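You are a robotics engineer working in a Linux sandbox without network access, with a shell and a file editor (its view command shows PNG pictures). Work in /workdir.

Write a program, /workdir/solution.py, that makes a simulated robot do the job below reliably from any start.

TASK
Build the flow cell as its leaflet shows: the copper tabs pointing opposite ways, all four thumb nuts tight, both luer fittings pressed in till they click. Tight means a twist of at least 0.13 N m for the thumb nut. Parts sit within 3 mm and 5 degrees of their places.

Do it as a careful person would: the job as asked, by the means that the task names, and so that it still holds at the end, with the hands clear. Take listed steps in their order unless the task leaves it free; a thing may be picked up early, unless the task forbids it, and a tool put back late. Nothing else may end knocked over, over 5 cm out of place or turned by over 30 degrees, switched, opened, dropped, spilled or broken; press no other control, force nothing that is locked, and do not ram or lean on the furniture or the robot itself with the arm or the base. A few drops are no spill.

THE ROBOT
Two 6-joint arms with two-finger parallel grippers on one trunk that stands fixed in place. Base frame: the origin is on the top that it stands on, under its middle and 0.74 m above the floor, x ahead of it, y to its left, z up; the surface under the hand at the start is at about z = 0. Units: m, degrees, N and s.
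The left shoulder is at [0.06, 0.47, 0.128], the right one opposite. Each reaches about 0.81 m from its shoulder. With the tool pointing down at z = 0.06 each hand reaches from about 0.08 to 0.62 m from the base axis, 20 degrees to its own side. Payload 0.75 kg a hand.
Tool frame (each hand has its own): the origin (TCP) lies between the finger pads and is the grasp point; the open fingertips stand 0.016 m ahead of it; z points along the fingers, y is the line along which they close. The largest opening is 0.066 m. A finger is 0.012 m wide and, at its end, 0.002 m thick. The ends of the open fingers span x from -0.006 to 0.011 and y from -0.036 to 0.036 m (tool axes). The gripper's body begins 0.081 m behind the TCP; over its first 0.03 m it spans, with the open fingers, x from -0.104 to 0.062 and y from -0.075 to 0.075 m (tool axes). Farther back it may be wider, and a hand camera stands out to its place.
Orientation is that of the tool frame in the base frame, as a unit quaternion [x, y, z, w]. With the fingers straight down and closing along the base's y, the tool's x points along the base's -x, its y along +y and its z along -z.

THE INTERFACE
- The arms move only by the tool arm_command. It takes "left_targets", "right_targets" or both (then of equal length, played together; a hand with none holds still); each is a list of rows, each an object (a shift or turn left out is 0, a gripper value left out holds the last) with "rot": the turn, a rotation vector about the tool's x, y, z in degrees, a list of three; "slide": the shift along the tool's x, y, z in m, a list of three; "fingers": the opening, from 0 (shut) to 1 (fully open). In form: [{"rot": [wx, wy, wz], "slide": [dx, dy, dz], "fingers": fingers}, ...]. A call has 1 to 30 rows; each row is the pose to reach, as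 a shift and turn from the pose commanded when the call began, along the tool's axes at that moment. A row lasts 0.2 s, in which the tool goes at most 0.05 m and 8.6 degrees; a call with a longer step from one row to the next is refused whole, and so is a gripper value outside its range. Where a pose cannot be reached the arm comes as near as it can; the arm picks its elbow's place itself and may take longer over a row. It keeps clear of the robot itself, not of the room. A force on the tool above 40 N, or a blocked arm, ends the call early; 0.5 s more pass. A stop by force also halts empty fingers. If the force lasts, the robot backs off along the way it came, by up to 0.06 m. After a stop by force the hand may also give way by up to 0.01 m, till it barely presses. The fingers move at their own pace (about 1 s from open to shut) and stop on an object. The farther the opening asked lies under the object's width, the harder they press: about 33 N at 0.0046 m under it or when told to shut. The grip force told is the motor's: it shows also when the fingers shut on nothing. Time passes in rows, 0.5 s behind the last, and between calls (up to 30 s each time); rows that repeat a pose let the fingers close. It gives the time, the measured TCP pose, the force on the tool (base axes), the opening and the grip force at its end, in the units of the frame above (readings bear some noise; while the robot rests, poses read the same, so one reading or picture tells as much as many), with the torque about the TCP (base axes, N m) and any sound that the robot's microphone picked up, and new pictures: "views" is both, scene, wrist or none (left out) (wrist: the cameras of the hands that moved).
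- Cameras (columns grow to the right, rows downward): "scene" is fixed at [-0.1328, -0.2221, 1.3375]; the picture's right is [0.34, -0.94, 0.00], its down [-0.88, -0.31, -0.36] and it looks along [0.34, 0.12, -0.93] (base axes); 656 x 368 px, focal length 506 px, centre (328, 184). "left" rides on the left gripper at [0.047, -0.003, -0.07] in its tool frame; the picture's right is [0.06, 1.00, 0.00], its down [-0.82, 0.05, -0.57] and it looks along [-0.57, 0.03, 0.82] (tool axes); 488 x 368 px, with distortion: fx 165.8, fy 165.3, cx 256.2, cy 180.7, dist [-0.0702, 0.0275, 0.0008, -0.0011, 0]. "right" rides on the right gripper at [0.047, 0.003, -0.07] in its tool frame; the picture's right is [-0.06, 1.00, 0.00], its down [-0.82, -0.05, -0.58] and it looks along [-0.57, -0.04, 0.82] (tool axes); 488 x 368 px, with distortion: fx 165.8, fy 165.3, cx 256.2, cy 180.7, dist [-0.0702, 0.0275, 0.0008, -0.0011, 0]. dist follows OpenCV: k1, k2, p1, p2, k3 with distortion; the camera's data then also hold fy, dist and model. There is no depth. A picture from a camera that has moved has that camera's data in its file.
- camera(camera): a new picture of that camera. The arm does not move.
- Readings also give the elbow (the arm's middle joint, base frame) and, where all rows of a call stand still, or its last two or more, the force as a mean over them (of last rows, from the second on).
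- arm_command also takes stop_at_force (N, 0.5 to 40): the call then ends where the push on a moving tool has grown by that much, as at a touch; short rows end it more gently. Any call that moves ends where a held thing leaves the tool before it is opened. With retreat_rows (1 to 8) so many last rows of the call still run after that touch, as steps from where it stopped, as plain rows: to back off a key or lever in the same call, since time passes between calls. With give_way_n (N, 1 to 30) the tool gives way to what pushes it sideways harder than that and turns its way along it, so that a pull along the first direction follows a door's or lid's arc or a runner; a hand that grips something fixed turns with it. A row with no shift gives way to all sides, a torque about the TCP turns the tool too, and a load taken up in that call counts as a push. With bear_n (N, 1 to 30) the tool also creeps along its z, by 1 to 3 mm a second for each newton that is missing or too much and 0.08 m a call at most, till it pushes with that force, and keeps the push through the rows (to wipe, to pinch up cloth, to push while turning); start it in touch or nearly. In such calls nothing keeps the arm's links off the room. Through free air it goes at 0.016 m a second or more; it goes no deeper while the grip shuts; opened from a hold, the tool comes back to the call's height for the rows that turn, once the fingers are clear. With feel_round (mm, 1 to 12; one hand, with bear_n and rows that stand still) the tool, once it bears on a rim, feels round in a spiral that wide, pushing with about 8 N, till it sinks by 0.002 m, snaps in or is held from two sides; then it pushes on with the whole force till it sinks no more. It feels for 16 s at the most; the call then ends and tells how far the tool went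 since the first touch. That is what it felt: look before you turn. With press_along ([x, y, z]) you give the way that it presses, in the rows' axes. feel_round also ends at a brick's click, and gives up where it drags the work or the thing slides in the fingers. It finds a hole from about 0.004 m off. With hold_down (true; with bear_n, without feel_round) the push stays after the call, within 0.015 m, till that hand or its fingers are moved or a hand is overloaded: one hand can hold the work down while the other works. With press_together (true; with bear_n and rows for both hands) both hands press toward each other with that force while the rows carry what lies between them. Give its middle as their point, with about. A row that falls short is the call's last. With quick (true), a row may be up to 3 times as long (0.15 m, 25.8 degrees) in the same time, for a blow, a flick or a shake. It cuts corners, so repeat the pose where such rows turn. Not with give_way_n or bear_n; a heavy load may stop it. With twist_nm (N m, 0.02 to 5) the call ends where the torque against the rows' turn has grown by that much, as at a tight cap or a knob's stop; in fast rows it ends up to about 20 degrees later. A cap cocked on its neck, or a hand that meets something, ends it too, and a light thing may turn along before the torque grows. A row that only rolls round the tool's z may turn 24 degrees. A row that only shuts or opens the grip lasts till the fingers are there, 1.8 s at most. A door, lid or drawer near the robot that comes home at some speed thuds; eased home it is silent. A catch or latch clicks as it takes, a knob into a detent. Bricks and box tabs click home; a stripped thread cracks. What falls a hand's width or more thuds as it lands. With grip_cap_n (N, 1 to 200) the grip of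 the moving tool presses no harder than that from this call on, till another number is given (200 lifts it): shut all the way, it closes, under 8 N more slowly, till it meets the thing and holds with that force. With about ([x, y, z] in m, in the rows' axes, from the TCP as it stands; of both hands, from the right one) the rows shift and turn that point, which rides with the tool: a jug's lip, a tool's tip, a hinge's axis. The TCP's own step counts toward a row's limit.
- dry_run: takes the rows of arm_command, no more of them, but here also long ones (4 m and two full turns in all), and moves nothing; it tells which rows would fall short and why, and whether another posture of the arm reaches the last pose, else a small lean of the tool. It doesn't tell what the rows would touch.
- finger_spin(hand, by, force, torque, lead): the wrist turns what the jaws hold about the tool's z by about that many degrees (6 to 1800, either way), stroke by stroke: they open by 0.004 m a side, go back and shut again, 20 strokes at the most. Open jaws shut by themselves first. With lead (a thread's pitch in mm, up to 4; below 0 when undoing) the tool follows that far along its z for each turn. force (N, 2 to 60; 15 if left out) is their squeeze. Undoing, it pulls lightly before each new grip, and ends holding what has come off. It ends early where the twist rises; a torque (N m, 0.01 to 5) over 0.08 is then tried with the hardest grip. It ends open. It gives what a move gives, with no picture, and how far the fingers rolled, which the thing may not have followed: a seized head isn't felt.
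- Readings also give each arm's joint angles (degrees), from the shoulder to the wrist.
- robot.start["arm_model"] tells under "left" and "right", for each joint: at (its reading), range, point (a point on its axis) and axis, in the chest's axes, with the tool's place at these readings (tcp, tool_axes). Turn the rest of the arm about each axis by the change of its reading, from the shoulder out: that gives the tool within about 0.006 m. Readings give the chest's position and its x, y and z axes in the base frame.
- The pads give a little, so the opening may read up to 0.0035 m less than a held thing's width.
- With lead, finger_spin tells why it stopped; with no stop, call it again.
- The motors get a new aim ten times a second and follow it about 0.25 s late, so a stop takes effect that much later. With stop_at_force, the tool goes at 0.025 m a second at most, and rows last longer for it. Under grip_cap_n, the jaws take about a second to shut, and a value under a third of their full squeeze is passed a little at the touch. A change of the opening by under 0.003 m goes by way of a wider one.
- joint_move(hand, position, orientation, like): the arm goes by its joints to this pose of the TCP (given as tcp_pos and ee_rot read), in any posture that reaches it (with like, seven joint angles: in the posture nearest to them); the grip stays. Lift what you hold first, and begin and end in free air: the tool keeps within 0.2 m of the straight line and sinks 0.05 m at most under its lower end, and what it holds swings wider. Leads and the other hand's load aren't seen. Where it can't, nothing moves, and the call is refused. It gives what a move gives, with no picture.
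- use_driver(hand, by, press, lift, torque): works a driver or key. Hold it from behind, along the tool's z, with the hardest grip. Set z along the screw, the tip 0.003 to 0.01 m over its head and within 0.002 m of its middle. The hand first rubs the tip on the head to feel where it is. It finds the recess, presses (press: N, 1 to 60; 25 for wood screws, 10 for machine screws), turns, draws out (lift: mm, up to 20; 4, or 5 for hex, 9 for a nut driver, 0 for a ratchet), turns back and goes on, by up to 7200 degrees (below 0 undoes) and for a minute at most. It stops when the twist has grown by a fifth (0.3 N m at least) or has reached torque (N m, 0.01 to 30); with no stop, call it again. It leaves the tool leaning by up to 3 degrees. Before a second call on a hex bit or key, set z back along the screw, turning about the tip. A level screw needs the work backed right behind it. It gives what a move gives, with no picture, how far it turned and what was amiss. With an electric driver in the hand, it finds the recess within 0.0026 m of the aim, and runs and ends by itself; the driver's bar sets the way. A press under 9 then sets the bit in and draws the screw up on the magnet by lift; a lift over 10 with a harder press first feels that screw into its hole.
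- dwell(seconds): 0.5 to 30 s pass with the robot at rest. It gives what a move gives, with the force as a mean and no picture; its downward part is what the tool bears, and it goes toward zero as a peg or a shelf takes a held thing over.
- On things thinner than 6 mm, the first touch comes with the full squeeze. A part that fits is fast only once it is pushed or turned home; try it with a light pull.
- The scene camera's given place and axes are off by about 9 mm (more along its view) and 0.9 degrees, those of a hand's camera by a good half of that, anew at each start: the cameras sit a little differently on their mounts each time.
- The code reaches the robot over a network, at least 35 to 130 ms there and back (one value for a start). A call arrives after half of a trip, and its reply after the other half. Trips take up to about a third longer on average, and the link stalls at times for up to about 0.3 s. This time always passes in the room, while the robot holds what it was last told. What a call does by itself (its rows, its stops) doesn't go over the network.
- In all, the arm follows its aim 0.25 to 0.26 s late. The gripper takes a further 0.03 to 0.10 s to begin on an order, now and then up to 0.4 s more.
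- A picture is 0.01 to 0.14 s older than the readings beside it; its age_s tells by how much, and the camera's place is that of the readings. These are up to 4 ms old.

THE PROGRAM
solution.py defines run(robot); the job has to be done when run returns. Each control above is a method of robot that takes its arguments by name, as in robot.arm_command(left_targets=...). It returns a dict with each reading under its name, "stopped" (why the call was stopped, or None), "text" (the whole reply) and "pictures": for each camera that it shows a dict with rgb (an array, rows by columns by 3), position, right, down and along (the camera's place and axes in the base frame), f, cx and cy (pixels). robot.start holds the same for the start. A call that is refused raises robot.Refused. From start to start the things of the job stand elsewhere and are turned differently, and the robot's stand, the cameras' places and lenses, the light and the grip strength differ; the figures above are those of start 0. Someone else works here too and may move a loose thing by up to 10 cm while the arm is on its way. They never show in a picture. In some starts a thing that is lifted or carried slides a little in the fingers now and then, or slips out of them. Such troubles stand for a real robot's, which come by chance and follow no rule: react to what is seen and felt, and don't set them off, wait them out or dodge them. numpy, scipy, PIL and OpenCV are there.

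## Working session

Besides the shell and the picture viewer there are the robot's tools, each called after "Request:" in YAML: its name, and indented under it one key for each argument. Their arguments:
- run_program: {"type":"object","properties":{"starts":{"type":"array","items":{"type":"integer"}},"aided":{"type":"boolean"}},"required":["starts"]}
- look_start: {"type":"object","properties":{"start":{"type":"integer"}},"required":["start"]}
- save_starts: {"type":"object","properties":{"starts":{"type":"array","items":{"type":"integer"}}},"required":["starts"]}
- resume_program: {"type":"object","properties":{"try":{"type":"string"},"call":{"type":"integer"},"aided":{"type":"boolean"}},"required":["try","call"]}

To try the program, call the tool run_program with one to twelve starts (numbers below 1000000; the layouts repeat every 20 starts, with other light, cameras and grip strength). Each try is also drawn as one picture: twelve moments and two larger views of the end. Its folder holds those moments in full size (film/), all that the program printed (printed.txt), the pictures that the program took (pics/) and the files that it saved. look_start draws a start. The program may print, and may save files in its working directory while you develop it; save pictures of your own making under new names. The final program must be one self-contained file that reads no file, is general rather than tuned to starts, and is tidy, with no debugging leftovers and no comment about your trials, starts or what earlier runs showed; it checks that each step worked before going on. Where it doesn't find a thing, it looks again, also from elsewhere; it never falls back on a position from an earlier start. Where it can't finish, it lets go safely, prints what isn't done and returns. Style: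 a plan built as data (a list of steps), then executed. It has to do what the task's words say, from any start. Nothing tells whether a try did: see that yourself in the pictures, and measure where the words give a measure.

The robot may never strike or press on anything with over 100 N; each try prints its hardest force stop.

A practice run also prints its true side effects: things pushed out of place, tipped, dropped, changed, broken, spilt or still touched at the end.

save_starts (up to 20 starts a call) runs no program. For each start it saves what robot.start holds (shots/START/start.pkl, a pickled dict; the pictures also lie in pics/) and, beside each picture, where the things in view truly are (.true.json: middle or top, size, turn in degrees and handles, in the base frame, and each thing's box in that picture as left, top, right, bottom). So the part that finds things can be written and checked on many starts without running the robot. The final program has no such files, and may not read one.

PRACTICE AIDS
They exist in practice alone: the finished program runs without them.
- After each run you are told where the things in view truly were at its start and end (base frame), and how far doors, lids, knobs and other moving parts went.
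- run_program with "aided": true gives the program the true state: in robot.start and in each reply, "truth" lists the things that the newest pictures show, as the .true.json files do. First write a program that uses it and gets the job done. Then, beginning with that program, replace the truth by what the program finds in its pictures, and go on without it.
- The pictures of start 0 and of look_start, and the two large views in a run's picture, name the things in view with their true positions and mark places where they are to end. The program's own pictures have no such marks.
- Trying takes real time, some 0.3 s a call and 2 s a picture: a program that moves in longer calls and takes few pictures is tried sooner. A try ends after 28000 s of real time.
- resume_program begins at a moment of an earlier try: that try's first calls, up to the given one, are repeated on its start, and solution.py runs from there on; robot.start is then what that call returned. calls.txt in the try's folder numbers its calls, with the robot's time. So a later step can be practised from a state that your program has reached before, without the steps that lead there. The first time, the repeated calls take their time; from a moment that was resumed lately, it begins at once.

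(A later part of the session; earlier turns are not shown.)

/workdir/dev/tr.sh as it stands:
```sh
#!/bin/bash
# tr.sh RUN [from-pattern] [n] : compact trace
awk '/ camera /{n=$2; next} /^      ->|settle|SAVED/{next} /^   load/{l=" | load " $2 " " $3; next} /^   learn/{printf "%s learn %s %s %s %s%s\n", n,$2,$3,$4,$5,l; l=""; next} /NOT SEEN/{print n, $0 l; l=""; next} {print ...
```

Request:
run_program:
  starts: [52,55,54,49,41,59,46,43,47,50,56,57]
  aided: true

```text
start 52: the program ran to its end; ended at 2020 s after 1021 calls; force stops 0; side effects: none; picture: runs/025_start52/film.png
truly, at the start (base frame, m): cell base middle [0.304, -0.139, 0.041], turned -95.0 degrees; copper collector middle [0.142, 0.145, 0.016], turned 114.0 degrees; graphite electrode middle [0.28, -0.306, 0.018], turned -89.0 degrees; gasket middle [0.28, 0.059, 0.016], turned -66.0 degrees; flow frame middle [0.198, 0.022, 0.019], turned -66.0 degrees; membrane plate middle [0.281, -0.431, 0.016], turned -89.0 degrees; flow frame middle [0.37, -0.305, 0.019], turned -89.0 degrees; gasket middle [0.31, 0.21, 0.016], turned -66.0 degrees; graphite electrode middle [0.362, 0.097, 0.018], turned -66.0 degrees; copper collector middle [0.371, -0.44, 0.016], turned -89.0 degrees; end plate middle [0.229, 0.173, 0.02], turned -66.0 degrees; carbon felt block middle [0.46, -0.304, 0.019], turned -89.0 degrees; thumb nut middle [0.153, -0.202, 0.008], turned 39.0 degrees; thumb nut middle [0.417, -0.181, 0.008], turned -126.0 degrees; thumb nut middle [0.396, -0.081, 0.008], turned 74.0 degrees; thumb nut middle [0.212, -0.093, 0.008], turned 84.0 degrees
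truly, at the end (base frame, m): cell base middle [0.303, -0.139, 0.041], turned -94.0 degrees; copper collector middle [0.304, -0.129, 0.058], turned 86.0 degrees; graphite electrode middle [0.304, -0.139, 0.028], turned -94.0 degrees; gasket middle [0.304, -0.139, 0.032], turned -94.0 degrees; flow frame middle [0.304, -0.139, 0.036], turned -94.0 degrees; membrane plate middle [0.304, -0.139, 0.041], turned -94.0 degrees; flow frame middle [0.304, -0.139, 0.046], turned -94.0 degrees; gasket middle [0.304, -0.139, 0.051], turned -94.0 degrees; graphite electrode middle [0.303, -0.139, 0.054], turned -94.0 degrees; copper collector middle [0.303, -0.149, 0.025], turned -94.0 degrees; end plate middle [0.304, -0.139, 0.064], turned -94.0 degrees; thumb nut middle [0.285, -0.102, 0.077], turned -122.0 degrees; thumb nut middle [0.327, -0.105, 0.077], turned 129.0 degrees; thumb nut middle [0.28, -0.174, 0.077], turned -124.0 degrees; thumb nut middle [0.322, -0.177, 0.077], turned 85.0 degrees; luer fitting middle [0.303, -0.152, 0.076], turned 14.0 degrees
stack graphite: the graphite won't go in
stack graphite: the graphite won't go in
stack gasket: the gasket won't go in
stack copper: the copper won't go in
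stack copper: the copper won't go in
stack copper: the copper won't go in
tighten 0: the nut isn't tight yet
tighten 2: the nut isn't tight yet
The flow cell is built.

start 55: the program ran to its end; ended at 802 s after 399 calls; force stops 0; side effects: none; picture: runs/025_start55/film.png
truly, at the start (base frame, m): cell base middle [0.346, -0.131, 0.041], turned 140.0 degrees; copper collector middle [0.205, 0.198, 0.016], turned 90.0 degrees; graphite electrode middle [0.259, -0.3, 0.018], turned -92.0 degrees; gasket middle [0.296, 0.063, 0.016], turned -90.0 degrees; flow frame middle [0.206, 0.063, 0.019], turned -90.0 degrees; membrane plate middle [0.255, -0.425, 0.016], turned -92.0 degrees; flow frame middle [0.349, -0.303, 0.019], turned -92.0 degrees; gasket middle [0.385, 0.189, 0.016], turned -90.0 degrees; graphite electrode middle [0.386, 0.064, 0.018], turned -90.0 degrees; copper collector middle [0.344, -0.438, 0.016], turned -92.0 degrees; end plate middle [0.295, 0.188, 0.02], turned -90.0 degrees; carbon felt block middle [0.439, -0.306, 0.019], turned -92.0 degrees; thumb nut middle [0.47, -0.14, 0.008], turned -119.0 degrees; thumb nut middle [0.541, -0.406, 0.008], turned -128.0 degrees; thumb nut middle [0.323, -0.028, 0.008], turned -89.0 degrees; thumb nut middle [0.47, -0.039, 0.008], turned -142.0 degrees
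truly, at the end (base frame, m): cell base middle [0.346, -0.131, 0.041], turned 140.0 degrees; copper collector middle [0.205, 0.198, 0.016], turned 90.0 degrees; graphite electrode middle [0.346, -0.132, 0.029], turned 140.0 degrees; gasket middle [0.346, -0.132, 0.032], turned 140.0 degrees; flow frame middle [0.347, -0.131, 0.047], turned 140.0 degrees; membrane plate middle [0.346, -0.131, 0.042], turned 140.0 degrees; flow frame middle [0.346, -0.132, 0.037], turned 140.0 degrees; gasket middle [0.385, 0.189, 0.016], turned -90.0 degrees; graphite electrode middle [0.386, 0.064, 0.018], turned -90.0 degrees; copper collector middle [0.338, -0.125, 0.025], turned 140.0 degrees; end plate middle [0.295, 0.188, 0.02], turned -90.0 degrees; carbon felt block middle [0.441, -0.302, 0.019], turned -92.0 degrees; thumb nut middle [0.47, -0.14, 0.008], turned -119.0 degrees; thumb nut middle [0.541, -0.406, 0.008], turned -128.0 degrees; thumb nut middle [0.323, -0.028, 0.008], turned -89.0 degrees; thumb nut middle [0.47, -0.039, 0.008], turned -142.0 degrees
inlay felt: the felt won't go in
inlay felt: the felt won't go in
inlay felt: the felt won't go in
inlay felt: the felt won't go in
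inlay felt: the felt won't go in
inlay felt: the felt won't go in
Not done: inlay felt, tuck_in felt, stack gasket, bed_down gasket, stack graphite, bed_down graphite, stack copper, bed_down copper, stack end plate, bed_down end plate, put_on 0, run_down 0, put_on 1, run_down 1, put_on 2, run_down 2, put_on 3, run_down 3, tighten 0, tighten 1, tighten 2, tighten 3, press_in 0, press_in 1

start 54: the program ran to its end; ended at 595 s after 255 calls; force stops 11, the hardest at 74 N; side effects: none; picture: runs/025_start54/film.png
truly, at the start (base frame, m): cell base middle [0.138, -0.239, 0.041], turned 14.0 degrees; copper collector middle [0.26, 0.05, 0.016], turned 90.0 degrees; graphite electrode middle [0.26, -0.375, 0.018], turned -90.0 degrees; gasket middle [0.35, -0.085, 0.016], turned -90.0 degrees; flow frame middle [0.26, -0.085, 0.019], turned -90.0 degrees; membrane plate middle [0.26, -0.5, 0.016], turned -90.0 degrees; flow frame middle [0.35, -0.375, 0.019], turned -90.0 degrees; gasket middle [0.44, 0.04, 0.016], turned -90.0 degrees; graphite electrode middle [0.44, -0.085, 0.018], turned -90.0 degrees; copper collector middle [0.35, -0.51, 0.016], turned -90.0 degrees; end plate middle [0.35, 0.04, 0.02], turned -90.0 degrees; carbon felt block middle [0.44, -0.375, 0.019], turned -90.0 degrees; thumb nut middle [0.399, 0.125, 0.008], turned -54.0 degrees; thumb nut middle [0.551, -0.572, 0.008], turned -8.0 degrees; thumb nut middle [0.389, -0.268, 0.008], turned -72.0 degrees; thumb nut middle [0.312, -0.249, 0.008], turned -2.0 degrees
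truly, at the end (base frame, m): cell base middle [0.138, -0.239, 0.041], turned 14.0 degrees; copper collector middle [0.26, 0.05, 0.016], turned 90.0 degrees; graphite electrode middle [0.138, -0.239, 0.029], turned 15.0 degrees; gasket middle [0.139, -0.239, 0.032], turned -166.0 degrees; flow frame middle [0.139, -0.239, 0.037], turned -166.0 degrees; membrane plate middle [0.138, -0.238, 0.042], turned 14.0 degrees; flow frame middle [0.139, -0.239, 0.047], turned -165.0 degrees; gasket middle [0.44, 0.04, 0.016], turned -90.0 degrees; graphite electrode middle [0.44, -0.085, 0.018], turned -90.0 degrees; copper collector middle [0.148, -0.236, 0.025], turned 14.0 degrees; end plate middle [0.35, 0.04, 0.02], turned -90.0 degrees; carbon felt block middle [0.44, -0.375, 0.019], turned -90.0 degrees; thumb nut middle [0.399, 0.125, 0.008], turned -54.0 degrees; thumb nut middle [0.551, -0.572, 0.008], turned -8.0 degrees; thumb nut middle [0.389, -0.268, 0.008], turned -72.0 degrees; thumb nut middle [0.312, -0.249, 0.008], turned -2.0 degrees
inlay felt: the felt doesn't show from near by
inlay felt: the felt doesn't show from near by
inlay felt: the felt doesn't show from near by
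inlay felt: the felt doesn't show from near by
inlay felt: the felt doesn't show from near by
inlay felt: the felt doesn't show from near by
Not done: inlay felt, tuck_in felt, stack gasket, bed_down gasket, stack graphite, bed_down graphite, stack copper, bed_down copper, stack end plate, bed_down end plate, put_on 0, run_down 0, put_on 1, run_down 1, put_on 2, run_down 2, put_on 3, run_down 3, tighten 0, tighten 1, tighten 2, tighten 3, press_in 0, press_in 1

start 49: the program ran to its end; ended at 1630 s after 655 calls; force stops 0; side effects: none; picture: runs/025_start49/film.png
truly, at the start (base frame, m): cell base middle [0.308, -0.045, 0.041], turned -176.0 degrees; copper collector middle [0.248, 0.279, 0.016], turned 83.0 degrees; graphite electrode middle [0.277, -0.168, 0.018], turned -96.0 degrees; gasket middle [0.321, 0.134, 0.016], turned -97.0 degrees; flow frame middle [0.232, 0.145, 0.019], turned -97.0 degrees; membrane plate middle [0.265, -0.292, 0.016], turned -96.0 degrees; flow frame middle [0.367, -0.176, 0.019], turned -96.0 degrees; gasket middle [0.426, 0.247, 0.016], turned -97.0 degrees; graphite electrode middle [0.411, 0.123, 0.018], turned -97.0 degrees; copper collector middle [0.354, -0.311, 0.016], turned -96.0 degrees; end plate middle [0.336, 0.258, 0.02], turned -97.0 degrees; carbon felt block middle [0.456, -0.185, 0.019], turned -96.0 degrees; thumb nut middle [0.184, -0.081, 0.008], turned -62.0 degrees; thumb nut middle [0.43, -0.025, 0.008], turned 64.0 degrees; thumb nut middle [0.068, -0.097, 0.008], turned -90.0 degrees; thumb nut middle [0.499, -0.059, 0.008], turned -9.0 degrees
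truly, at the end (base frame, m): cell base middle [0.308, -0.045, 0.041], turned -176.0 degrees; copper collector middle [0.248, 0.279, 0.016], turned 83.0 degrees; graphite electrode middle [0.308, -0.046, 0.029], turned 5.0 degrees; gasket middle [0.309, -0.046, 0.032], turned 4.0 degrees; flow frame middle [0.309, -0.045, 0.047], turned -176.0 degrees; membrane plate middle [0.309, -0.045, 0.042], turned -176.0 degrees; flow frame middle [0.309, -0.046, 0.037], turned -176.0 degrees; gasket middle [0.308, -0.046, 0.052], turned 4.0 degrees; graphite electrode middle [0.308, -0.045, 0.055], turned 4.0 degrees; copper collector middle [0.298, -0.046, 0.025], turned -176.0 degrees; end plate middle [0.336, 0.258, 0.02], turned -97.0 degrees; thumb nut middle [0.184, -0.081, 0.008], turned -62.0 degrees; thumb nut middle [0.43, -0.025, 0.008], turned 64.0 degrees; thumb nut middle [0.068, -0.097, 0.008], turned -90.0 degrees; thumb nut middle [0.499, -0.059, 0.008], turned -9.0 degrees; luer fitting middle [0.476, -0.327, 0.02], turned 71.0 degrees
stack graphite: the graphite won't go in
stack gasket: the gasket won't go in
stack gasket: the gasket won't go in
stack gasket: the gasket won't go in
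stack copper: no copper is to be seen
stack copper: no copper is to be seen
stack copper: no copper is to be seen
stack copper: no copper is to be seen
stack copper: no copper is to be seen
stack copper: no copper is to be seen
Not done: stack copper, bed_down copper, stack end plate, bed_down end plate, put_on 0, run_down 0, put_on 1, run_down 1, put_on 2, run_down 2, put_on 3, run_down 3, tighten 0, tighten 1, tighten 2, tighten 3, press_in 0, press_in 1

start 41: the program ran to its end; ended at 2436 s after 1289 calls; force stops 2, the hardest at 58 N; side effects: none; picture: runs/025_start41/film.png
truly, at the start (base frame, m): cell base middle [0.239, -0.125, 0.041], turned -89.0 degrees; copper collector middle [0.234, 0.219, 0.016], turned 70.0 degrees; graphite electrode middle [0.26, -0.275, 0.018], turned -90.0 degrees; gasket middle [0.273, 0.062, 0.016], turned -110.0 degrees; flow frame middle [0.188, 0.092, 0.019], turned -110.0 degrees; membrane plate middle [0.26, -0.4, 0.016], turned -90.0 degrees; flow frame middle [0.35, -0.275, 0.019], turned -90.0 degrees; gasket middle [0.4, 0.149, 0.016], turned -110.0 degrees; graphite electrode middle [0.357, 0.031, 0.018], turned -110.0 degrees; copper collector middle [0.35, -0.41, 0.016], turned -90.0 degrees; end plate middle [0.315, 0.18, 0.02], turned -110.0 degrees; carbon felt block middle [0.44, -0.275, 0.019], turned -90.0 degrees; thumb nut middle [0.395, -0.177, 0.008], turned 164.0 degrees; thumb nut middle [0.465, -0.164, 0.008], turned 155.0 degrees; thumb nut middle [0.319, -0.175, 0.008], turned 44.0 degrees; thumb nut middle [0.365, -0.112, 0.008], turned 125.0 degrees
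truly, at the end (base frame, m): cell base middle [0.238, -0.126, 0.041], turned -88.0 degrees; copper collector middle [0.239, -0.136, 0.058], turned -88.0 degrees; graphite electrode middle [0.238, -0.126, 0.028], turned 92.0 degrees; gasket middle [0.238, -0.126, 0.032], turned -88.0 degrees; flow frame middle [0.239, -0.125, 0.046], turned -88.0 degrees; membrane plate middle [0.239, -0.126, 0.042], turned -88.0 degrees; flow frame middle [0.239, -0.126, 0.037], turned -88.0 degrees; gasket middle [0.238, -0.126, 0.051], turned -88.0 degrees; graphite electrode middle [0.239, -0.125, 0.055], turned -88.0 degrees; copper collector middle [0.239, -0.136, 0.025], turned -88.0 degrees; end plate middle [0.239, -0.126, 0.064], turned -88.0 degrees; thumb nut middle [0.216, -0.091, 0.077], turned -140.0 degrees; thumb nut middle [0.26, -0.161, 0.077], turned -94.0 degrees; thumb nut middle [0.218, -0.163, 0.077], turned 18.0 degrees; thumb nut middle [0.258, -0.089, 0.077], turned 118.0 degrees; luer fitting middle [0.239, -0.139, 0.076], turned 108.0 degrees
inlay felt: the felt won't go in
inlay felt: the felt won't go in
inlay felt: the felt won't go in
inlay felt: the felt won't go in
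inlay felt: the felt won't go in
stack gasket: the gasket won't go in
stack gasket: the gasket won't go in
stack end plate: the end plate slipped out of the fingers
put_on 0: the nut doesn't show from near by
put_on 3: the nut doesn't show from near by
put_on 3: the nut doesn't show from near by
put_on 3: no nut is to be seen
put_on 3: the nut doesn't show from near by
put_on 3: no nut is to be seen
tighten 0: the nut isn't tight yet
tighten 0: the nut isn't tight yet
The flow cell is built.

start 59: the program ran to its end; ended at 1887 s after 932 calls; force stops 0; side effects: none; picture: runs/025_start59/film.png
truly, at the start (base frame, m): cell base middle [0.289, -0.034, 0.041], turned -82.0 degrees; copper collector middle [0.226, 0.261, 0.016], turned 91.0 degrees; graphite electrode middle [0.187, -0.187, 0.018], turned -92.0 degrees; gasket middle [0.317, 0.127, 0.016], turned -89.0 degrees; flow frame middle [0.227, 0.126, 0.019], turned -89.0 degrees; membrane plate middle [0.182, -0.312, 0.016], turned -92.0 degrees; flow frame middle [0.277, -0.19, 0.019], turned -92.0 degrees; gasket middle [0.406, 0.253, 0.016], turned -89.0 degrees; graphite electrode middle [0.407, 0.128, 0.018], turned -89.0 degrees; copper collector middle [0.272, -0.325, 0.016], turned -92.0 degrees; end plate middle [0.316, 0.252, 0.02], turned -89.0 degrees; carbon felt block middle [0.367, -0.193, 0.019], turned -92.0 degrees; thumb nut middle [0.423, 0.013, 0.008], turned 72.0 degrees; thumb nut middle [0.165, 0.028, 0.008], turned -35.0 degrees; thumb nut middle [0.382, 0.003, 0.008], turned 81.0 degrees; thumb nut middle [0.394, -0.08, 0.008], turned 62.0 degrees
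truly, at the end (base frame, m): cell base middle [0.288, -0.036, 0.041], turned -84.0 degrees; copper collector middle [0.287, -0.027, 0.058], turned 96.0 degrees; graphite electrode middle [0.288, -0.036, 0.028], turned -84.0 degrees; gasket middle [0.289, -0.036, 0.032], turned -84.0 degrees; flow frame middle [0.288, -0.036, 0.046], turned -84.0 degrees; membrane plate middle [0.288, -0.036, 0.042], turned -84.0 degrees; flow frame middle [0.288, -0.036, 0.037], turned -83.0 degrees; gasket middle [0.288, -0.036, 0.051], turned -84.0 degrees; graphite electrode middle [0.289, -0.036, 0.055], turned -84.0 degrees; copper collector middle [0.289, -0.046, 0.025], turned -84.0 degrees; end plate middle [0.288, -0.036, 0.064], turned -84.0 degrees; thumb nut middle [0.313, -0.07, 0.077], turned 137.0 degrees; thumb nut middle [0.271, -0.074, 0.077], turned -95.0 degrees; thumb nut middle [0.263, -0.003, 0.077], turned 40.0 degrees; thumb nut middle [0.305, 0.002, 0.077], turned 30.0 degrees; luer fitting middle [0.289, -0.049, 0.076], turned 145.0 degrees
inlay felt: the felt won't go in
inlay felt: the felt won't go in
tighten 0: the nut isn't tight yet
The flow cell is built.

start 46: the program ran to its end; ended at 879 s after 473 calls; force stops 0; side effects: none; picture: runs/025_start46/film.png
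truly, at the start (base frame, m): cell base middle [0.361, -0.033, 0.041], turned -66.0 degrees; copper collector middle [0.26, 0.25, 0.016], turned 90.0 degrees; graphite electrode middle [0.262, -0.228, 0.018], turned -84.0 degrees; gasket middle [0.35, 0.115, 0.016], turned -90.0 degrees; flow frame middle [0.26, 0.115, 0.019], turned -90.0 degrees; membrane plate middle [0.275, -0.352, 0.016], turned -84.0 degrees; flow frame middle [0.352, -0.218, 0.019], turned -84.0 degrees; gasket middle [0.44, 0.24, 0.016], turned -90.0 degrees; graphite electrode middle [0.44, 0.115, 0.018], turned -90.0 degrees; copper collector middle [0.366, -0.353, 0.016], turned -84.0 degrees; end plate middle [0.35, 0.24, 0.02], turned -90.0 degrees; carbon felt block middle [0.441, -0.209, 0.019], turned -84.0 degrees; thumb nut middle [0.569, 0.256, 0.008], turned 173.0 degrees; thumb nut middle [0.144, -0.029, 0.008], turned -142.0 degrees; thumb nut middle [0.231, -0.02, 0.008], turned 47.0 degrees; thumb nut middle [0.132, 0.04, 0.008], turned 98.0 degrees
truly, at the end (base frame, m): cell base middle [0.361, -0.033, 0.041], turned -66.0 degrees; copper collector middle [0.26, 0.25, 0.016], turned 90.0 degrees; graphite electrode middle [0.361, -0.033, 0.029], turned -66.0 degrees; gasket middle [0.35, 0.115, 0.016], turned -90.0 degrees; flow frame middle [0.361, -0.032, 0.047], turned -66.0 degrees; membrane plate middle [0.361, -0.033, 0.042], turned -66.0 degrees; flow frame middle [0.361, -0.032, 0.037], turned -66.0 degrees; gasket middle [0.361, -0.032, 0.032], turned -66.0 degrees; graphite electrode middle [0.44, 0.115, 0.018], turned -90.0 degrees; copper collector middle [0.365, -0.042, 0.025], turned -66.0 degrees; end plate middle [0.35, 0.24, 0.02], turned -90.0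 degrees; carbon felt block middle [0.366, -0.03, 0.051], turned -66.0 degrees; thumb nut middle [0.569, 0.256, 0.008], turned 173.0 degrees; thumb nut middle [0.144, -0.029, 0.008], turned -142.0 degrees; thumb nut middle [0.231, -0.02, 0.008], turned 47.0 degrees; thumb nut middle [0.132, 0.04, 0.008], turned 98.0 degrees
tuck_in felt: the felt stands out of the frame
tuck_in felt: the felt stands out of the frame
tuck_in felt: the felt stands out of the frame
tuck_in felt: the felt stands out of the frame
tuck_in felt: the felt stands out of the frame
tuck_in felt: the felt stands out of the frame
Not done: tuck_in felt, stack gasket, bed_down gasket, stack graphite, bed_down graphite, stack copper, bed_down copper, stack end plate, bed_down end plate, put_on 0, run_down 0, put_on 1, run_down 1, put_on 2, run_down 2, put_on 3, run_down 3, tighten 0, tighten 1, tighten 2, tighten 3, press_in 0, press_in 1

start 43: the program ran to its end; ended at 1810 s after 929 calls; force stops 0; side effects: none; picture: runs/025_start43/film.png
truly, at the start (base frame, m): cell base middle [0.282, -0.035, 0.041], turned -17.0 degrees; copper collector middle [0.127, 0.272, 0.016], turned 99.0 degrees; graphite electrode middle [0.168, -0.246, 0.018], turned -71.0 degrees; gasket middle [0.238, 0.154, 0.016], turned -81.0 degrees; flow frame middle [0.149, 0.139, 0.019], turned -81.0 degrees; membrane plate middle [0.209, -0.364, 0.016], turned -71.0 degrees; flow frame middle [0.253, -0.216, 0.019], turned -71.0 degrees; gasket middle [0.306, 0.292, 0.016], turned -81.0 degrees; graphite electrode middle [0.327, 0.169, 0.018], turned -81.0 degrees; copper collector middle [0.297, -0.344, 0.016], turned -71.0 degrees; end plate middle [0.218, 0.277, 0.02], turned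 -81.0 degrees; carbon felt block middle [0.338, -0.187, 0.019], turned -71.0 degrees; thumb nut middle [0.161, -0.073, 0.008], turned 107.0 degrees; thumb nut middle [0.421, -0.056, 0.008], turned -69.0 degrees; thumb nut middle [0.497, -0.016, 0.008], turned -64.0 degrees; thumb nut middle [0.464, -0.107, 0.008], turned -91.0 degrees
truly, at the end (base frame, m): cell base middle [0.281, -0.037, 0.041], turned -17.0 degrees; copper collector middle [0.292, -0.039, 0.058], turned -17.0 degrees; graphite electrode middle [0.281, -0.037, 0.028], turned 163.0 degrees; gasket middle [0.282, -0.037, 0.032], turned -17.0 degrees; flow frame middle [0.282, -0.036, 0.046], turned -17.0 degrees; membrane plate middle [0.282, -0.037, 0.042], turned 163.0 degrees; flow frame middle [0.282, -0.037, 0.037], turned 163.0 degrees; gasket middle [0.282, -0.037, 0.051], turned -16.0 degrees; graphite electrode middle [0.282, -0.036, 0.055], turned -17.0 degrees; copper collector middle [0.272, -0.034, 0.025], turned 163.0 degrees; end plate middle [0.282, -0.036, 0.064], turned -17.0 degrees; thumb nut middle [0.241, -0.046, 0.077], turned 152.0 degrees; thumb nut middle [0.322, -0.027, 0.077], turned -33.0 degrees; thumb nut middle [0.31, -0.067, 0.077], turned -38.0 degrees; thumb nut middle [0.253, -0.006, 0.077], turned -21.0 degrees; luer fitting middle [0.427, -0.271, 0.007], turned 121.0 degrees
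inlay felt: the felt won't go in
inlay felt: the felt won't go in
press_in 1: the luer doesn't show from near by
press_in 1: the luer doesn't show from near by
press_in 1: the luer slipped out of the fingers
press_in 1: no luer is to be seen
press_in 1: the luer didn't click
press_in 1: the luer doesn't show from near by
Not done: press_in 1

start 47: the program ran to its end; ended at 837 s after 410 calls; force stops 0; side effects: none; picture: runs/025_start47/film.png
truly, at the start (base frame, m): cell base middle [0.134, -0.111, 0.041], turned -73.0 degrees; copper collector middle [0.244, 0.178, 0.016], turned 94.0 degrees; graphite electrode middle [0.21, -0.319, 0.018], turned -73.0 degrees; gasket middle [0.342, 0.049, 0.016], turned -86.0 degrees; flow frame middle [0.252, 0.043, 0.019], turned -86.0 degrees; membrane plate middle [0.247, -0.439, 0.016], turned -73.0 degrees; flow frame middle [0.296, -0.293, 0.019], turned -73.0 degrees; gasket middle [0.424, 0.18, 0.016], turned -86.0 degrees; graphite electrode middle [0.432, 0.055, 0.018], turned -86.0 degrees; copper collector middle [0.336, -0.421, 0.016], turned -73.0 degrees; end plate middle [0.334, 0.174, 0.02], turned -86.0 degrees; carbon felt block middle [0.382, -0.266, 0.019], turned -73.0 degrees; thumb nut middle [0.402, -0.109, 0.008], turned 9.0 degrees; thumb nut middle [0.513, -0.419, 0.008], turned -60.0 degrees; thumb nut middle [0.348, -0.17, 0.008], turned 140.0 degrees; thumb nut middle [0.377, -0.068, 0.008], turned -80.0 degrees
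truly, at the end (base frame, m): cell base middle [0.134, -0.111, 0.041], turned -73.0 degrees; copper collector middle [0.244, 0.178, 0.016], turned 94.0 degrees; graphite electrode middle [0.134, -0.112, 0.029], turned -73.0 degrees; gasket middle [0.342, 0.049, 0.016], turned -86.0 degrees; flow frame middle [0.135, -0.111, 0.047], turned -73.0 degrees; membrane plate middle [0.134, -0.111, 0.042], turned 107.0 degrees; flow frame middle [0.135, -0.111, 0.037], turned -73.0 degrees; gasket middle [0.134, -0.111, 0.032], turned -73.0 degrees; graphite electrode middle [0.432, 0.055, 0.018], turned -86.0 degrees; copper collector middle [0.131, -0.102, 0.025], turned 107.0 degrees; end plate middle [0.334, 0.174, 0.02], turned -86.0 degrees; carbon felt block middle [0.382, -0.264, 0.019], turned -72.0 degrees; thumb nut middle [0.402, -0.109, 0.008], turned 9.0 degrees; thumb nut middle [0.513, -0.419, 0.008], turned -60.0 degrees; thumb nut middle [0.348, -0.17, 0.008], turned 140.0 degrees; thumb nut middle [0.377, -0.068, 0.008], turned -80.0 degrees
inlay felt: the felt won't go in
inlay felt: the felt won't go in
inlay felt: the felt won't go in
inlay felt: the felt won't go in
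inlay felt: the felt won't go in
inlay felt: the felt won't go in
Not done: inlay felt, tuck_in felt, stack gasket, bed_down gasket, stack graphite, bed_down graphite, stack copper, bed_down copper, stack end plate, bed_down end plate, put_on 0, run_down 0, put_on 1, run_down 1, put_on 2, run_down 2, put_on 3, run_down 3, tighten 0, tighten 1, tighten 2, tighten 3, press_in 0, press_in 1

start 50: the program ran to its end; ended at 1528 s after 766 calls; force stops 0; side effects: none; picture: runs/025_start50/film.png
truly, at the start (base frame, m): cell base middle [0.336, -0.024, 0.041], turned -95.0 degrees; copper collector middle [0.256, 0.29, 0.016], turned 94.0 degrees; graphite electrode middle [0.259, -0.193, 0.018], turned -86.0 degrees; gasket middle [0.356, 0.161, 0.016], turned -86.0 degrees; flow frame middle [0.266, 0.155, 0.019], turned -86.0 degrees; membrane plate middle [0.267, -0.317, 0.016], turned -86.0 degrees; flow frame middle [0.348, -0.187, 0.019], turned -86.0 degrees; gasket middle [0.437, 0.292, 0.016], turned -86.0 degrees; graphite electrode middle [0.445, 0.168, 0.018], turned -86.0 degrees; copper collector middle [0.357, -0.321, 0.016], turned -86.0 degrees; end plate middle [0.347, 0.286, 0.02], turned -86.0 degrees; carbon felt block middle [0.438, -0.181, 0.019], turned -86.0 degrees; thumb nut middle [0.154, 0.068, 0.008], turned 89.0 degrees; thumb nut middle [0.225, -0.076, 0.008], turned -12.0 degrees; thumb nut middle [0.121, -0.083, 0.008], turned 166.0 degrees; thumb nut middle [0.534, 0.253, 0.008], turned 9.0 degrees
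truly, at the end (base frame, m): cell base middle [0.335, -0.028, 0.041], turned -99.0 degrees; copper collector middle [0.336, -0.019, 0.058], turned 81.0 degrees; graphite electrode middle [0.334, -0.028, 0.028], turned -99.0 degrees; gasket middle [0.335, -0.028, 0.032], turned -99.0 degrees; flow frame middle [0.334, -0.028, 0.046], turned -99.0 degrees; flow frame middle [0.335, -0.028, 0.037], turned -99.0 degrees; gasket middle [0.334, -0.028, 0.051], turned -99.0 degrees; graphite electrode middle [0.335, -0.028, 0.055], turned -99.0 degrees; copper collector middle [0.333, -0.038, 0.025], turned -99.0 degrees; end plate middle [0.334, -0.028, 0.064], turned -99.0 degrees; thumb nut middle [0.154, 0.068, 0.008], turned 89.0 degrees; thumb nut middle [0.32, 0.011, 0.077], turned 35.0 degrees; thumb nut middle [0.35, -0.067, 0.08], turned -108.0 degrees; thumb nut middle [0.531, 0.253, 0.008], turned 15.0 degrees; luer fitting middle [0.4, -0.147, 0.02], turned -17.0 degrees; luer fitting middle [0.126, -0.24, 0.015], turned 113.0 degrees
tuck_in felt: the felt stands out of the frame
stack gasket: the gasket won't go in
run_down 1: there is no nut on the rod
put_on 1: the nut won't go in
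put_on 1: the nut won't go in
put_on 1: the nut won't go in
put_on 1: the nut won't go in
put_on 1: the nut won't go in
put_on 1: the nut won't go in
Not done: put_on 1, run_down 1, put_on 2, run_down 2, put_on 3, run_down 3, tighten 0, tighten 1, tighten 2, tighten 3, press_in 0, press_in 1

start 56: the program ran to its end; ended at 1409 s after 711 calls; force stops 0; side effects: none; picture: runs/025_start56/film.png
truly, at the start (base frame, m): cell base middle [0.303, -0.04, 0.041], turned -85.0 degrees; copper collector middle [0.193, 0.259, 0.016], turned 84.0 degrees; graphite electrode middle [0.26, -0.175, 0.018], turned -90.0 degrees; gasket middle [0.268, 0.115, 0.016], turned -96.0 degrees; flow frame middle [0.178, 0.125, 0.019], turned -96.0 degrees; membrane plate middle [0.26, -0.3, 0.016], turned -90.0 degrees; flow frame middle [0.35, -0.175, 0.019], turned -90.0 degrees; gasket middle [0.371, 0.229, 0.016], turned -96.0 degrees; graphite electrode middle [0.357, 0.105, 0.018], turned -96.0 degrees; copper collector middle [0.35, -0.31, 0.016], turned -90.0 degrees; end plate middle [0.282, 0.239, 0.02], turned -96.0 degrees; carbon felt block middle [0.44, -0.175, 0.019], turned -90.0 degrees; thumb nut middle [0.143, -0.024, 0.008], turned -117.0 degrees; thumb nut middle [0.123, -0.223, 0.008], turned 73.0 degrees; thumb nut middle [0.211, -0.088, 0.008], turned -9.0 degrees; thumb nut middle [0.431, -0.044, 0.008], turned 74.0 degrees
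truly, at the end (base frame, m): cell base middle [0.302, -0.039, 0.041], turned -87.0 degrees; copper collector middle [0.301, -0.029, 0.058], turned 93.0 degrees; graphite electrode middle [0.302, -0.039, 0.028], turned 93.0 degrees; gasket middle [0.302, -0.039, 0.032], turned -86.0 degrees; flow frame middle [0.302, -0.04, 0.037], turned -87.0 degrees; membrane plate middle [0.302, -0.038, 0.041], turned -87.0 degrees; flow frame middle [0.301, -0.039, 0.046], turned -87.0 degrees; gasket middle [0.302, -0.038, 0.051], turned -87.0 degrees; graphite electrode middle [0.302, -0.04, 0.055], turned -87.0 degrees; copper collector middle [0.302, -0.049, 0.025], turned -87.0 degrees; end plate middle [0.301, -0.039, 0.064], turned -87.0 degrees; thumb nut middle [0.279, -0.004, 0.079], turned -84.0 degrees; thumb nut middle [0.325, -0.074, 0.077], turned 119.0 degrees; thumb nut middle [0.321, -0.002, 0.077], turned -20.0 degrees; thumb nut middle [0.283, -0.076, 0.078], turned -116.0 degrees; luer fitting middle [0.301, -0.416, 0.015], turned -27.0 degrees
run_down 3: there is no nut on the rod
put_on 3: no nut is to be seen
put_on 3: the nut doesn't show from near by
put_on 3: no nut is to be seen
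put_on 3: no nut is to be seen
put_on 3: no nut is to be seen
put_on 3: no nut is to be seen
Not done: put_on 3, run_down 3, tighten 0, tighten 1, tighten 2, tighten 3, press_in 0, press_in 1

start 57: the program ran to its end; ended at 566 s after 242 calls; force stops 7, the hardest at 60 N; side effects: ph leaflet was pushed out of place; spares box was pushed out of place; spares box was pushed out of place; spares box was pushed out of place; spares jar was pushed out of place; picture: runs/025_start57/film.png
truly, at the start (base frame, m): cell base middle [0.2, -0.224, 0.041], turned -159.0 degrees; copper collector middle [0.21, 0.116, 0.016], turned 80.0 degrees; graphite electrode middle [0.254, -0.418, 0.018], turned -85.0 degrees; gasket middle [0.275, -0.033, 0.016], turned -100.0 degrees; flow frame middle [0.186, -0.017, 0.019], turned -100.0 degrees; membrane plate middle [0.264, -0.543, 0.016], turned -85.0 degrees; flow frame middle [0.343, -0.411, 0.019], turned -85.0 degrees; gasket middle [0.385, 0.074, 0.016], turned -100.0 degrees; graphite electrode middle [0.363, -0.049, 0.018], turned -100.0 degrees; copper collector middle [0.355, -0.545, 0.016], turned -85.0 degrees; end plate middle [0.297, 0.09, 0.02], turned -100.0 degrees; carbon felt block middle [0.433, -0.403, 0.019], turned -85.0 degrees; thumb nut middle [0.363, -0.281, 0.008], turned -168.0 degrees; thumb nut middle [0.533, -0.499, 0.008], turned -176.0 degrees; thumb nut middle [0.455, -0.254, 0.008], turned 60.0 degrees; thumb nut middle [0.325, -0.183, 0.008], turned -84.0 degrees
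truly, at the end (base frame, m): cell base middle [0.2, -0.224, 0.041], turned -159.0 degrees; copper collector middle [0.21, -0.221, 0.025], turned 21.0 degrees; graphite electrode middle [0.252, -0.419, 0.018], turned -85.0 degrees; gasket middle [0.201, -0.224, 0.032], turned -159.0 degrees; flow frame middle [0.201, -0.223, 0.037], turned -159.0 degrees; membrane plate middle [0.201, -0.224, 0.042], turned 21.0 degrees; flow frame middle [0.2, -0.224, 0.047], turned -159.0 degrees; gasket middle [0.385, 0.074, 0.016], turned -100.0 degrees; graphite electrode middle [0.2, -0.224, 0.029], turned -159.0 degrees; copper collector middle [0.355, -0.545, 0.016], turned -85.0 degrees; end plate middle [0.297, 0.09, 0.02], turned -100.0 degrees; carbon felt block middle [0.433, -0.403, 0.019], turned -85.0 degrees; thumb nut middle [0.363, -0.281, 0.008], turned -168.0 degrees; thumb nut middle [0.533, -0.499, 0.008], turned -176.0 degrees; thumb nut middle [0.455, -0.254, 0.008], turned 60.0 degrees; thumb nut middle [0.325, -0.183, 0.008], turned -84.0 degrees
stack graphite: the graphite slipped out of the fingers
inlay felt: the felt doesn't show from near by
inlay felt: the felt doesn't show from near by
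inlay felt: the felt doesn't show from near by
inlay felt: the felt doesn't show from near by
inlay felt: the felt doesn't show from near by
inlay felt: the felt doesn't show from near by
Not done: inlay felt, tuck_in felt, stack gasket, bed_down gasket, stack graphite, bed_down graphite, stack copper, bed_down copper, stack end plate, bed_down end plate, put_on 0, run_down 0, put_on 1, run_down 1, put_on 2, run_down 2, put_on 3, run_down 3, tighten 0, tighten 1, tighten 2, tighten 3, press_in 0, press_in 1
```

```bash
cd /workdir && dev/tr.sh 025_start54 | grep -n -v "learn\|miss\|dip" | sed -n '1,200p' | grep -A60 "inlay felt attempt 0" | cut -c1-260
```

```text
153:STEP inlay felt attempt 0 call 207
154: candidate felt 0.57 [ 544.3 -205.6 15. 75.8 0. ]
155: candidate felt 0.52 [ 616.9 -316.2 15. 66.3 0. ]
156:CHOICE felt right 0.44 tilt 10 [ 544.3 -205.6 15. 75.8 0. ] call 209
157: spot felt [ 544.3 -205.6 15. 75.8 0. ] [(np.float32(0.45), array([ 542.9, -208.4, 78.3])), (np.float32(0.47), array([ 427.4, -123.1, -0. ]))]
159:CHOICE felt right 0.44 tilt 10 [ 548.5 -215.8 15.1 77. 0. ] call 211
160:213 NOT SEEN felt 0.52 1.0
161:TROUBLE inlay felt the felt doesn't show from near by
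162: truth: [('cell', [138, -239, 41], 14.0, 0), ('copper', [260, 50, 16], 90.0, 0), ('gasket', [440, 40, 16], -90.0, 0), ('graphite', [440, -85, 18], -90.0, 0), ('end plate', [350, 40, 20], -90
163:STEP inlay felt attempt 1 call 214
164:CHOICE felt right 0.44 tilt 10 [ 548.5 -215.8 15.1 77. 0. ] call 214
165: spot felt [ 548.5 -215.8 15.1 77. 0. ] [(np.float32(0.52), array([ 573.3, -206.2, 78.3]))]
167:CHOICE felt right 0.69 tilt 20 [ 572.5 -207.7 15.1 78.1 0. ] call 216
169: # 219 arm_command stopped in row 3 (right hand): the force on the tool passed its limit at 51 N (the readings are from after the stop); the commanded pose is now the measured one
170:220 NOT SEEN felt 0.7 1.0
171:TROUBLE inlay felt the felt doesn't show from near by
172: truth: [('cell', [138, -239, 41], 14.0, 0), ('copper', [260, 50, 16], 90.0, 0), ('gasket', [440, 40, 16], -90.0, 0), ('graphite', [440, -85, 18], -90.0, 0), ('end plate', [350, 40, 20], -90
173:STEP inlay felt attempt 2 call 221
174:CHOICE felt right 0.69 tilt 20 [ 572.8 -206.5 15.1 77.9 0. ] call 221
175: spot felt [ 572.8 -206.5 15.1 77.9 0. ] [(np.float32(0.58), array([ 649.8, -139.1, 164.3])), (np.float32(0.46), array([ 659.5, -195.5, 70.4])), (np.float32(0.56), array([ 439.5, -119.9, -0.
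176:223 NOT SEEN felt 0.64 1.0
178:CHOICE felt right 2.33 tilt 35 [ 663.6 -195.7 15. 71.8 0. ] call 223
179: # 224 arm_command stopped in row 6 (right hand): the force on the tool passed its limit at 42 N (the readings are from after the stop); the commanded pose is now the measured one
180: # 225 arm_command stopped in row 7 (right hand): the force on the tool passed its limit at 55 N (the readings are from after the stop); the commanded pose is now the measured one
181:226 NOT SEEN felt 0.0 0.0
182:TROUBLE inlay felt the felt doesn't show from near by
183: truth: [('cell', [138, -239, 41], 14.0, 0), ('copper', [260, 50, 16], 90.0, 0), ('gasket', [440, 40, 16], -90.0, 0), ('graphite', [440, -85, 18], -90.0, 0), ('end plate', [350, 40, 20], -90
184:STEP inlay felt attempt 3 call 227
185:CHOICE felt right 2.33 tilt 35 [ 663.6 -195.7 15. 71.8 0. ] call 227
186: spot felt [ 663.6 -195.7 15. 71.8 0. ] [(np.float32(0.47), array([670.5, -95.3, 70.4]))]
188:CHOICE felt right 0.71 tilt 20 [ 616.9 -316.2 15. 66.3 0. ] call 229
189: spot felt [ 616.9 -316.2 15. 66.3 0. ] [(np.float32(0.52), array([ 599. , -354.7, 101.7])), (np.float32(0.47), array([ 571.5, -255.7, 62.6])), (np.float32(0.48), array([ 667.8, -239.2, 156.
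190:231 NOT SEEN felt 0.62 0.61
191:231 NOT SEEN felt 0.68 1.0
192:231 NOT SEEN felt 0.65 1.0
193: spot felt [ 616.9 -316.2 15. 66.3 0. ] [(np.float32(0.52), array([ 667.8, -294.2, 172.2])), (np.float32(0.51), array([ 596.3, -417.9, 93.9]))]
195:CHOICE felt right 0.9 tilt 35 [ 676.2 -294.9 15. 173.3 0. ] call 233
196: # 234 arm_command stopped in row 8 (right hand): the force on the tool passed its limit at 58 N (the readings are from after the stop); the commanded pose is now the measured one
197: # 235 arm_command stopped in row 4 (right hand): the force on the tool passed its limit at 74 N (the readings are from after the stop); the commanded pose is now the measured one
198:236 NOT SEEN felt 0.18 0.51
199:TROUBLE inlay felt the felt doesn't show from near by
200: truth: [('cell', [138, -239, 41], 14.0, 0), ('copper', [260, 50, 16], 90.0, 0), ('gasket', [440, 40, 16], -90.0, 0), ('graphite', [440, -85, 18], -90.0, 0), ('end plate', [350, 40, 20], -90
201:STEP inlay felt attempt 4 call 237
202:CHOICE felt right 0.9 tilt 35 [ 676.2 -294.9 15. 173.3 0. ] call 237
203: # 238 arm_command stopped in row 3 (right hand): the force on the tool passed its limit at 51 N (the readings are from after the stop); the commanded pose is now the measured one
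204: spot felt [ 676.2 -294.9 15. 173.3 0. ] [(np.float32(0.48), array([ 610.2, -345.8, 15.7])), (np.float32(0.47), array([ 689.9, -205.6, 78.3]))]
205:239 NOT SEEN felt 0.67 1.0
206:239 NOT SEEN felt 0.86 0.3
207: spot felt [ 676.2 -294.9 15. 173.3 0. ] [(np.float32(0.52), array([ 802.7, -303.2, 164.3])), (np.float32(0.46), array([ 692.7, -172.6, 164.3]))]
209:CHOICE felt right 4.87 tilt 35 [667.6 -98.6 15.4 74.1 0. ] call 241
210: # 242 arm_command stopped in row 9 (right hand): the force on the tool passed its limit at 42 N (the readings are from after the stop); the commanded pose is now the measured one
211: spot felt [667.6 -98.6 15.4 74.1 0. ] [(np.float32(0.49), array([ 585.1, -142.6, 78.3])), (np.float32(0.46), array([ 715.7, -207.2, 148.7]))]
213:CHOICE felt right 0.97 tilt 35 [ 581.1 -143.7 15. 77.3 0.1] call 243
214: # 244 arm_command stopped in row 4 (right hand): the force on the tool passed its limit at 41 N (the readings are from after the stop); the commanded pose is now the measured one
215: # 245 arm_command stopped in row 5 (right hand): the force on the tool passed its limit at 42 N (the readings are from after the stop); the commanded pose is now the measured one
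216:246 NOT SEEN felt 0.48 1.0
217:TROUBLE inlay felt the felt doesn't show from near by
218: truth: [('cell', [138, -239, 41], 14.0, 0), ('copper', [260, 50, 16], 90.0, 0), ('gasket', [440, 40, 16], -90.0, 0), ('graphite', [440, -85, 18], -90.0, 0), ('end plate', [350, 40, 20], -90
219:STEP inlay felt attempt 5 call 247
220:CHOICE felt right 0.97 tilt 35 [ 581.1 -143.7 15. 77.3 0.1] call 247
221: spot felt [ 581.1 -143.7 15. 77.3 0.1] [(np.float32(0.47), array([ 572.9, -105.2, 78.3])), (np.float32(0.54), array([ 665. , -134.1, 156.5])), (np.float32(0.47), array([ 681.5, -197.4, 70.4
```

View /workdir/runs/025_start57/film.png

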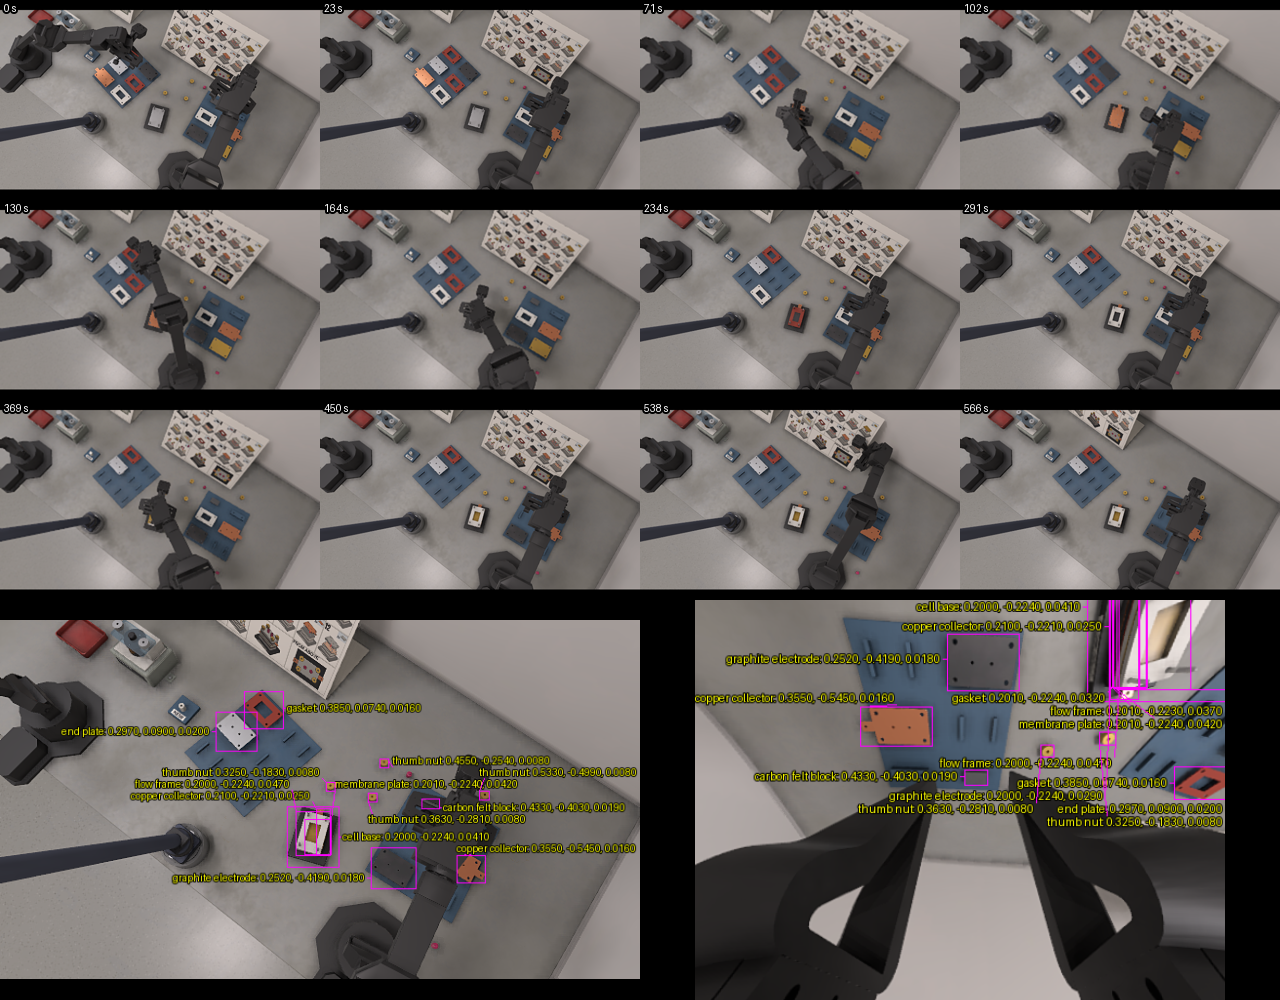

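```bash
cd /workdir && for s in 55 47; do echo == $s; dev/tr.sh 025_start$s | grep -A48 "inlay felt attempt 0" | cut -c1-170; done
```

```text
== 55
STEP inlay felt attempt 0 call 170
 candidate felt 0.82 [ 432.1 -307.9 15. 85.3 0. ]
 candidate felt 0.49 [ 549.2 -154.5 15. 132.6 0. ]
 candidate felt 0.47 [582.2 492.4 15. 75.8 0. ]
 candidate felt 0.47 [ 636.7 -321.1 15. 66.3 0. ]
CHOICE felt right 0.25 tilt 0 [ 432.1 -307.9 15. 85.3 0. ] call 172
 spot felt [ 432.1 -307.9 15. 85.3 0. ] [(np.float32(0.84), array([ 437.6, -295.5, 86.1]))]
174 learn felt 1.0 1.0 innov
CHOICE felt right 0.26 tilt 0 [ 438.4 -294.7 14.9 89.8 0. ] call 174
176 learn felt 0.95 1.0 innov
 at grip [-0.5 -0.2 -0.4 0. -0.2 -0.2] 3.1
 width 0.0254 33.2
185 learn cell 0.95 0.95 innov | load 1.0 0.59
187 learn cell 0.99 0.72 innov | load 1.0 0.61
189 learn frame 1.0 0.34 innov | load 1.0 0.61
193 learn frame 0.99 0.29 innov | load 0.96 0.61
 miss [-0.1 -0.4 -0.6 -0.4 -0.1 0.1] [-0.9, -1.4, 1.9]
 dip 0 [0. 5.]
195 learn frame 0.96 0.28 innov | load 1.0 0.61
 miss [ 0.1 6. -1.9 -0.1 0.1 -0. ] [0.1, 1.5, 9.6]
 dip 0 [0. 0.]
197 learn frame 0.97 0.23 innov | load 0.96 0.61
 miss [ 0.4 0.6 -0.6 -0.1 0.1 0.2] [-0.7, 1.0, 7.2]
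 dip 1 [-0.2 -0.2]
199 learn frame 0.93 0.34 innov | load 0.97 0.61
 miss [ 0.5 0.5 -0.8 0.5 0.2 0.1] [-1.3, 0.1, 8.1]
 dip 2 [-0.4 -0.9]
201 learn frame 0.93 0.22 innov | load 0.93 0.61
 miss [ 0.2 0.7 -0.4 0.3 0. 0.2] [-0.7, 0.2, 10.0]
 dip 3 [-0. -0.3]
203 learn frame 0.94 0.23 innov | load 0.96 0.61
 miss [ 0.3 0.5 -0.4 0.2 -0. 0.2] [0.1, 1.0, 9.2]
 dip 4 [-1.3 -1. ]
206 learn frame 0.92 0.23 innov | load 0.96 0.61
 miss [-0.6 0.1 -0.7 0.4 0.4 -0.3] [-2.4, -1.7, 11.5]
 dip 5 [ 0.3 -1.5]
208 learn frame 0.92 0.29 innov | load 0.92 0.59
 miss [ 0.3 -0.8 -0.5 0.2 -0.1 -0.2] [1.2, 2.3, 11.5]
 dip 6 [-0.6 0.2]
210 learn frame 0.92 0.24 innov | load 0.85 0.59
 miss [-0.7 1.5 0. 0.4 0.3 0. ] [-0.9, 1.3, 11.0]
 dip 7 [-0.7 -2.1]
212 learn frame 0.92 0.24 innov | load 0.96 0.59
 miss [-0.1 -1.8 0.2 0.2 0.1 0.2] [-1.9, -0.3, 10.6]
TROUBLE inlay felt the felt won't go in
 truth: [('cell', [346, -131, 41], 140.0, 0), ('copper', [205, 198, 16], 90.0, 0), ('gasket', [385, 189, 16], -90.0, 0), ('graphite', [386, 64, 18], -90.0, 0), ('end plat
STEP inlay felt attempt 1 call 213
216 learn cell 1.0 0.81 innov | load 0.96 0.59
218 learn cell 0.99 0.72 innov | load 1.0 0.59
== 47
STEP inlay felt attempt 0 call 182
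 candidate felt 0.77 [ 387.6 -232. 15. 104.2 0. ]
 candidate felt 0.51 [564.1 -80.2 15. 75.8 0. ]
 candidate felt 0.49 [ 640. -271.6 15. 66.3 0. ]
 candidate felt 0.45 [567.4 502.3 15. 75.8 0. ]
CHOICE felt right 0.16 tilt 0 [ 387.6 -232. 15. 104.2 0. ] call 184
 spot felt [ 387.6 -232. 15. 104.2 0. ] [(np.float32(0.85), array([ 384.8, -271.9, 109.6]))]
186 learn felt 1.0 1.0 innov
CHOICE felt right 0.17 tilt 0 [ 384.5 -271.3 14.6 106.7 0. ] call 186
188 learn felt 0.91 1.0 innov
 at grip [ 0.7 -0.8 -0.1 -0.3 -0. -0.1] 2.4
 width 0.0255 33.8
196 learn cell 0.99 0.71 innov | load 1.0 0.64
198 learn cell 0.97 0.67 innov | load 1.0 0.64
200 learn frame 0.98 0.3 innov | load 1.0 0.64
204 learn frame 0.98 0.35 innov | load 0.96 0.64
 miss [-0. -0.4 -0.1 -0.1 -0.1 -0.1] [0.8, 0.8, 2.4]
 dip 0 [0. 5.]
206 learn frame 0.93 0.32 innov | load 1.0 0.64
 miss [ 0.1 4.8 -1.3 -0.2 -0.4 -0.4] [0.6, -0.7, 10.4]
 dip 0 [0. 0.]
208 learn frame 0.99 0.29 innov | load 0.96 0.64
 miss [-0.4 -0.6 0.5 -0.1 -0.2 0. ] [-0.8, -2.6, 13.4]
 dip 1 [0.2 0.3]
 grope 0.66 0.98
210 learn frame 0.97 0.3 innov | load 0.98 0.66
 miss [-0.4 0.2 1.3 -0.2 -0.7 -0.1] [0.0, -0.4, 13.0]
 dip 2 [ 0.4 -0.3]
 grope 0.67 0.92
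212 learn frame 0.98 0.31 innov | load 0.92 0.61
 miss [-0.6 -0.7 2.5 0. -3.7 0.1] [0.4, -2.4, 15.4]
 dip 3 [1. 0.8]
 grope 0.61 0.98
214 learn frame 0.97 0.39 innov | load 0.98 0.64
 miss [ 3.7 -0.8 1.3 -0.1 8.6 -0.3] [0.5, -2.6, 16.0]
 dip 4 [-1.6 0.6]
216 learn frame 0.78 0.23 innov | load 0.99 0.61
 miss [-1.4 -0.9 1.9 -0.5 -0.1 -0.2] [0.1, -3.3, 17.1]
 dip 5 [0.3 0.6]
218 learn frame 0.91 0.35 innov | load 1.0 0.64
 miss [ 0.8 -1. 1.5 -0.6 -0.3 -0.3] [1.4, -0.9, 16.5]
 dip 6 [-0.8 2.4]
220 learn frame 0.87 0.2 innov | load 0.96 0.61
 miss [-0.9 1.1 1.4 -0.3 -0.3 -0.3] [0.5, -2.2, 15.2]
 dip 7 [-0.8 0.2]
222 learn frame 0.86 0.2 innov | load 1.0 0.64
 miss [-1. -1.1 1.4 -0.5 -0.1 -0.1] [0.4, -2.5, 14.7]
TROUBLE inlay felt the felt won't go in
 truth: [('cell', [134, -111, 41], -73.0, 0), ('copper', [244, 178, 16], 94.0, 0), ('gasket', [342, 49, 16], -86.0, 0), ('graphite', [432, 55, 18], -86.0, 0), ('end plate
```

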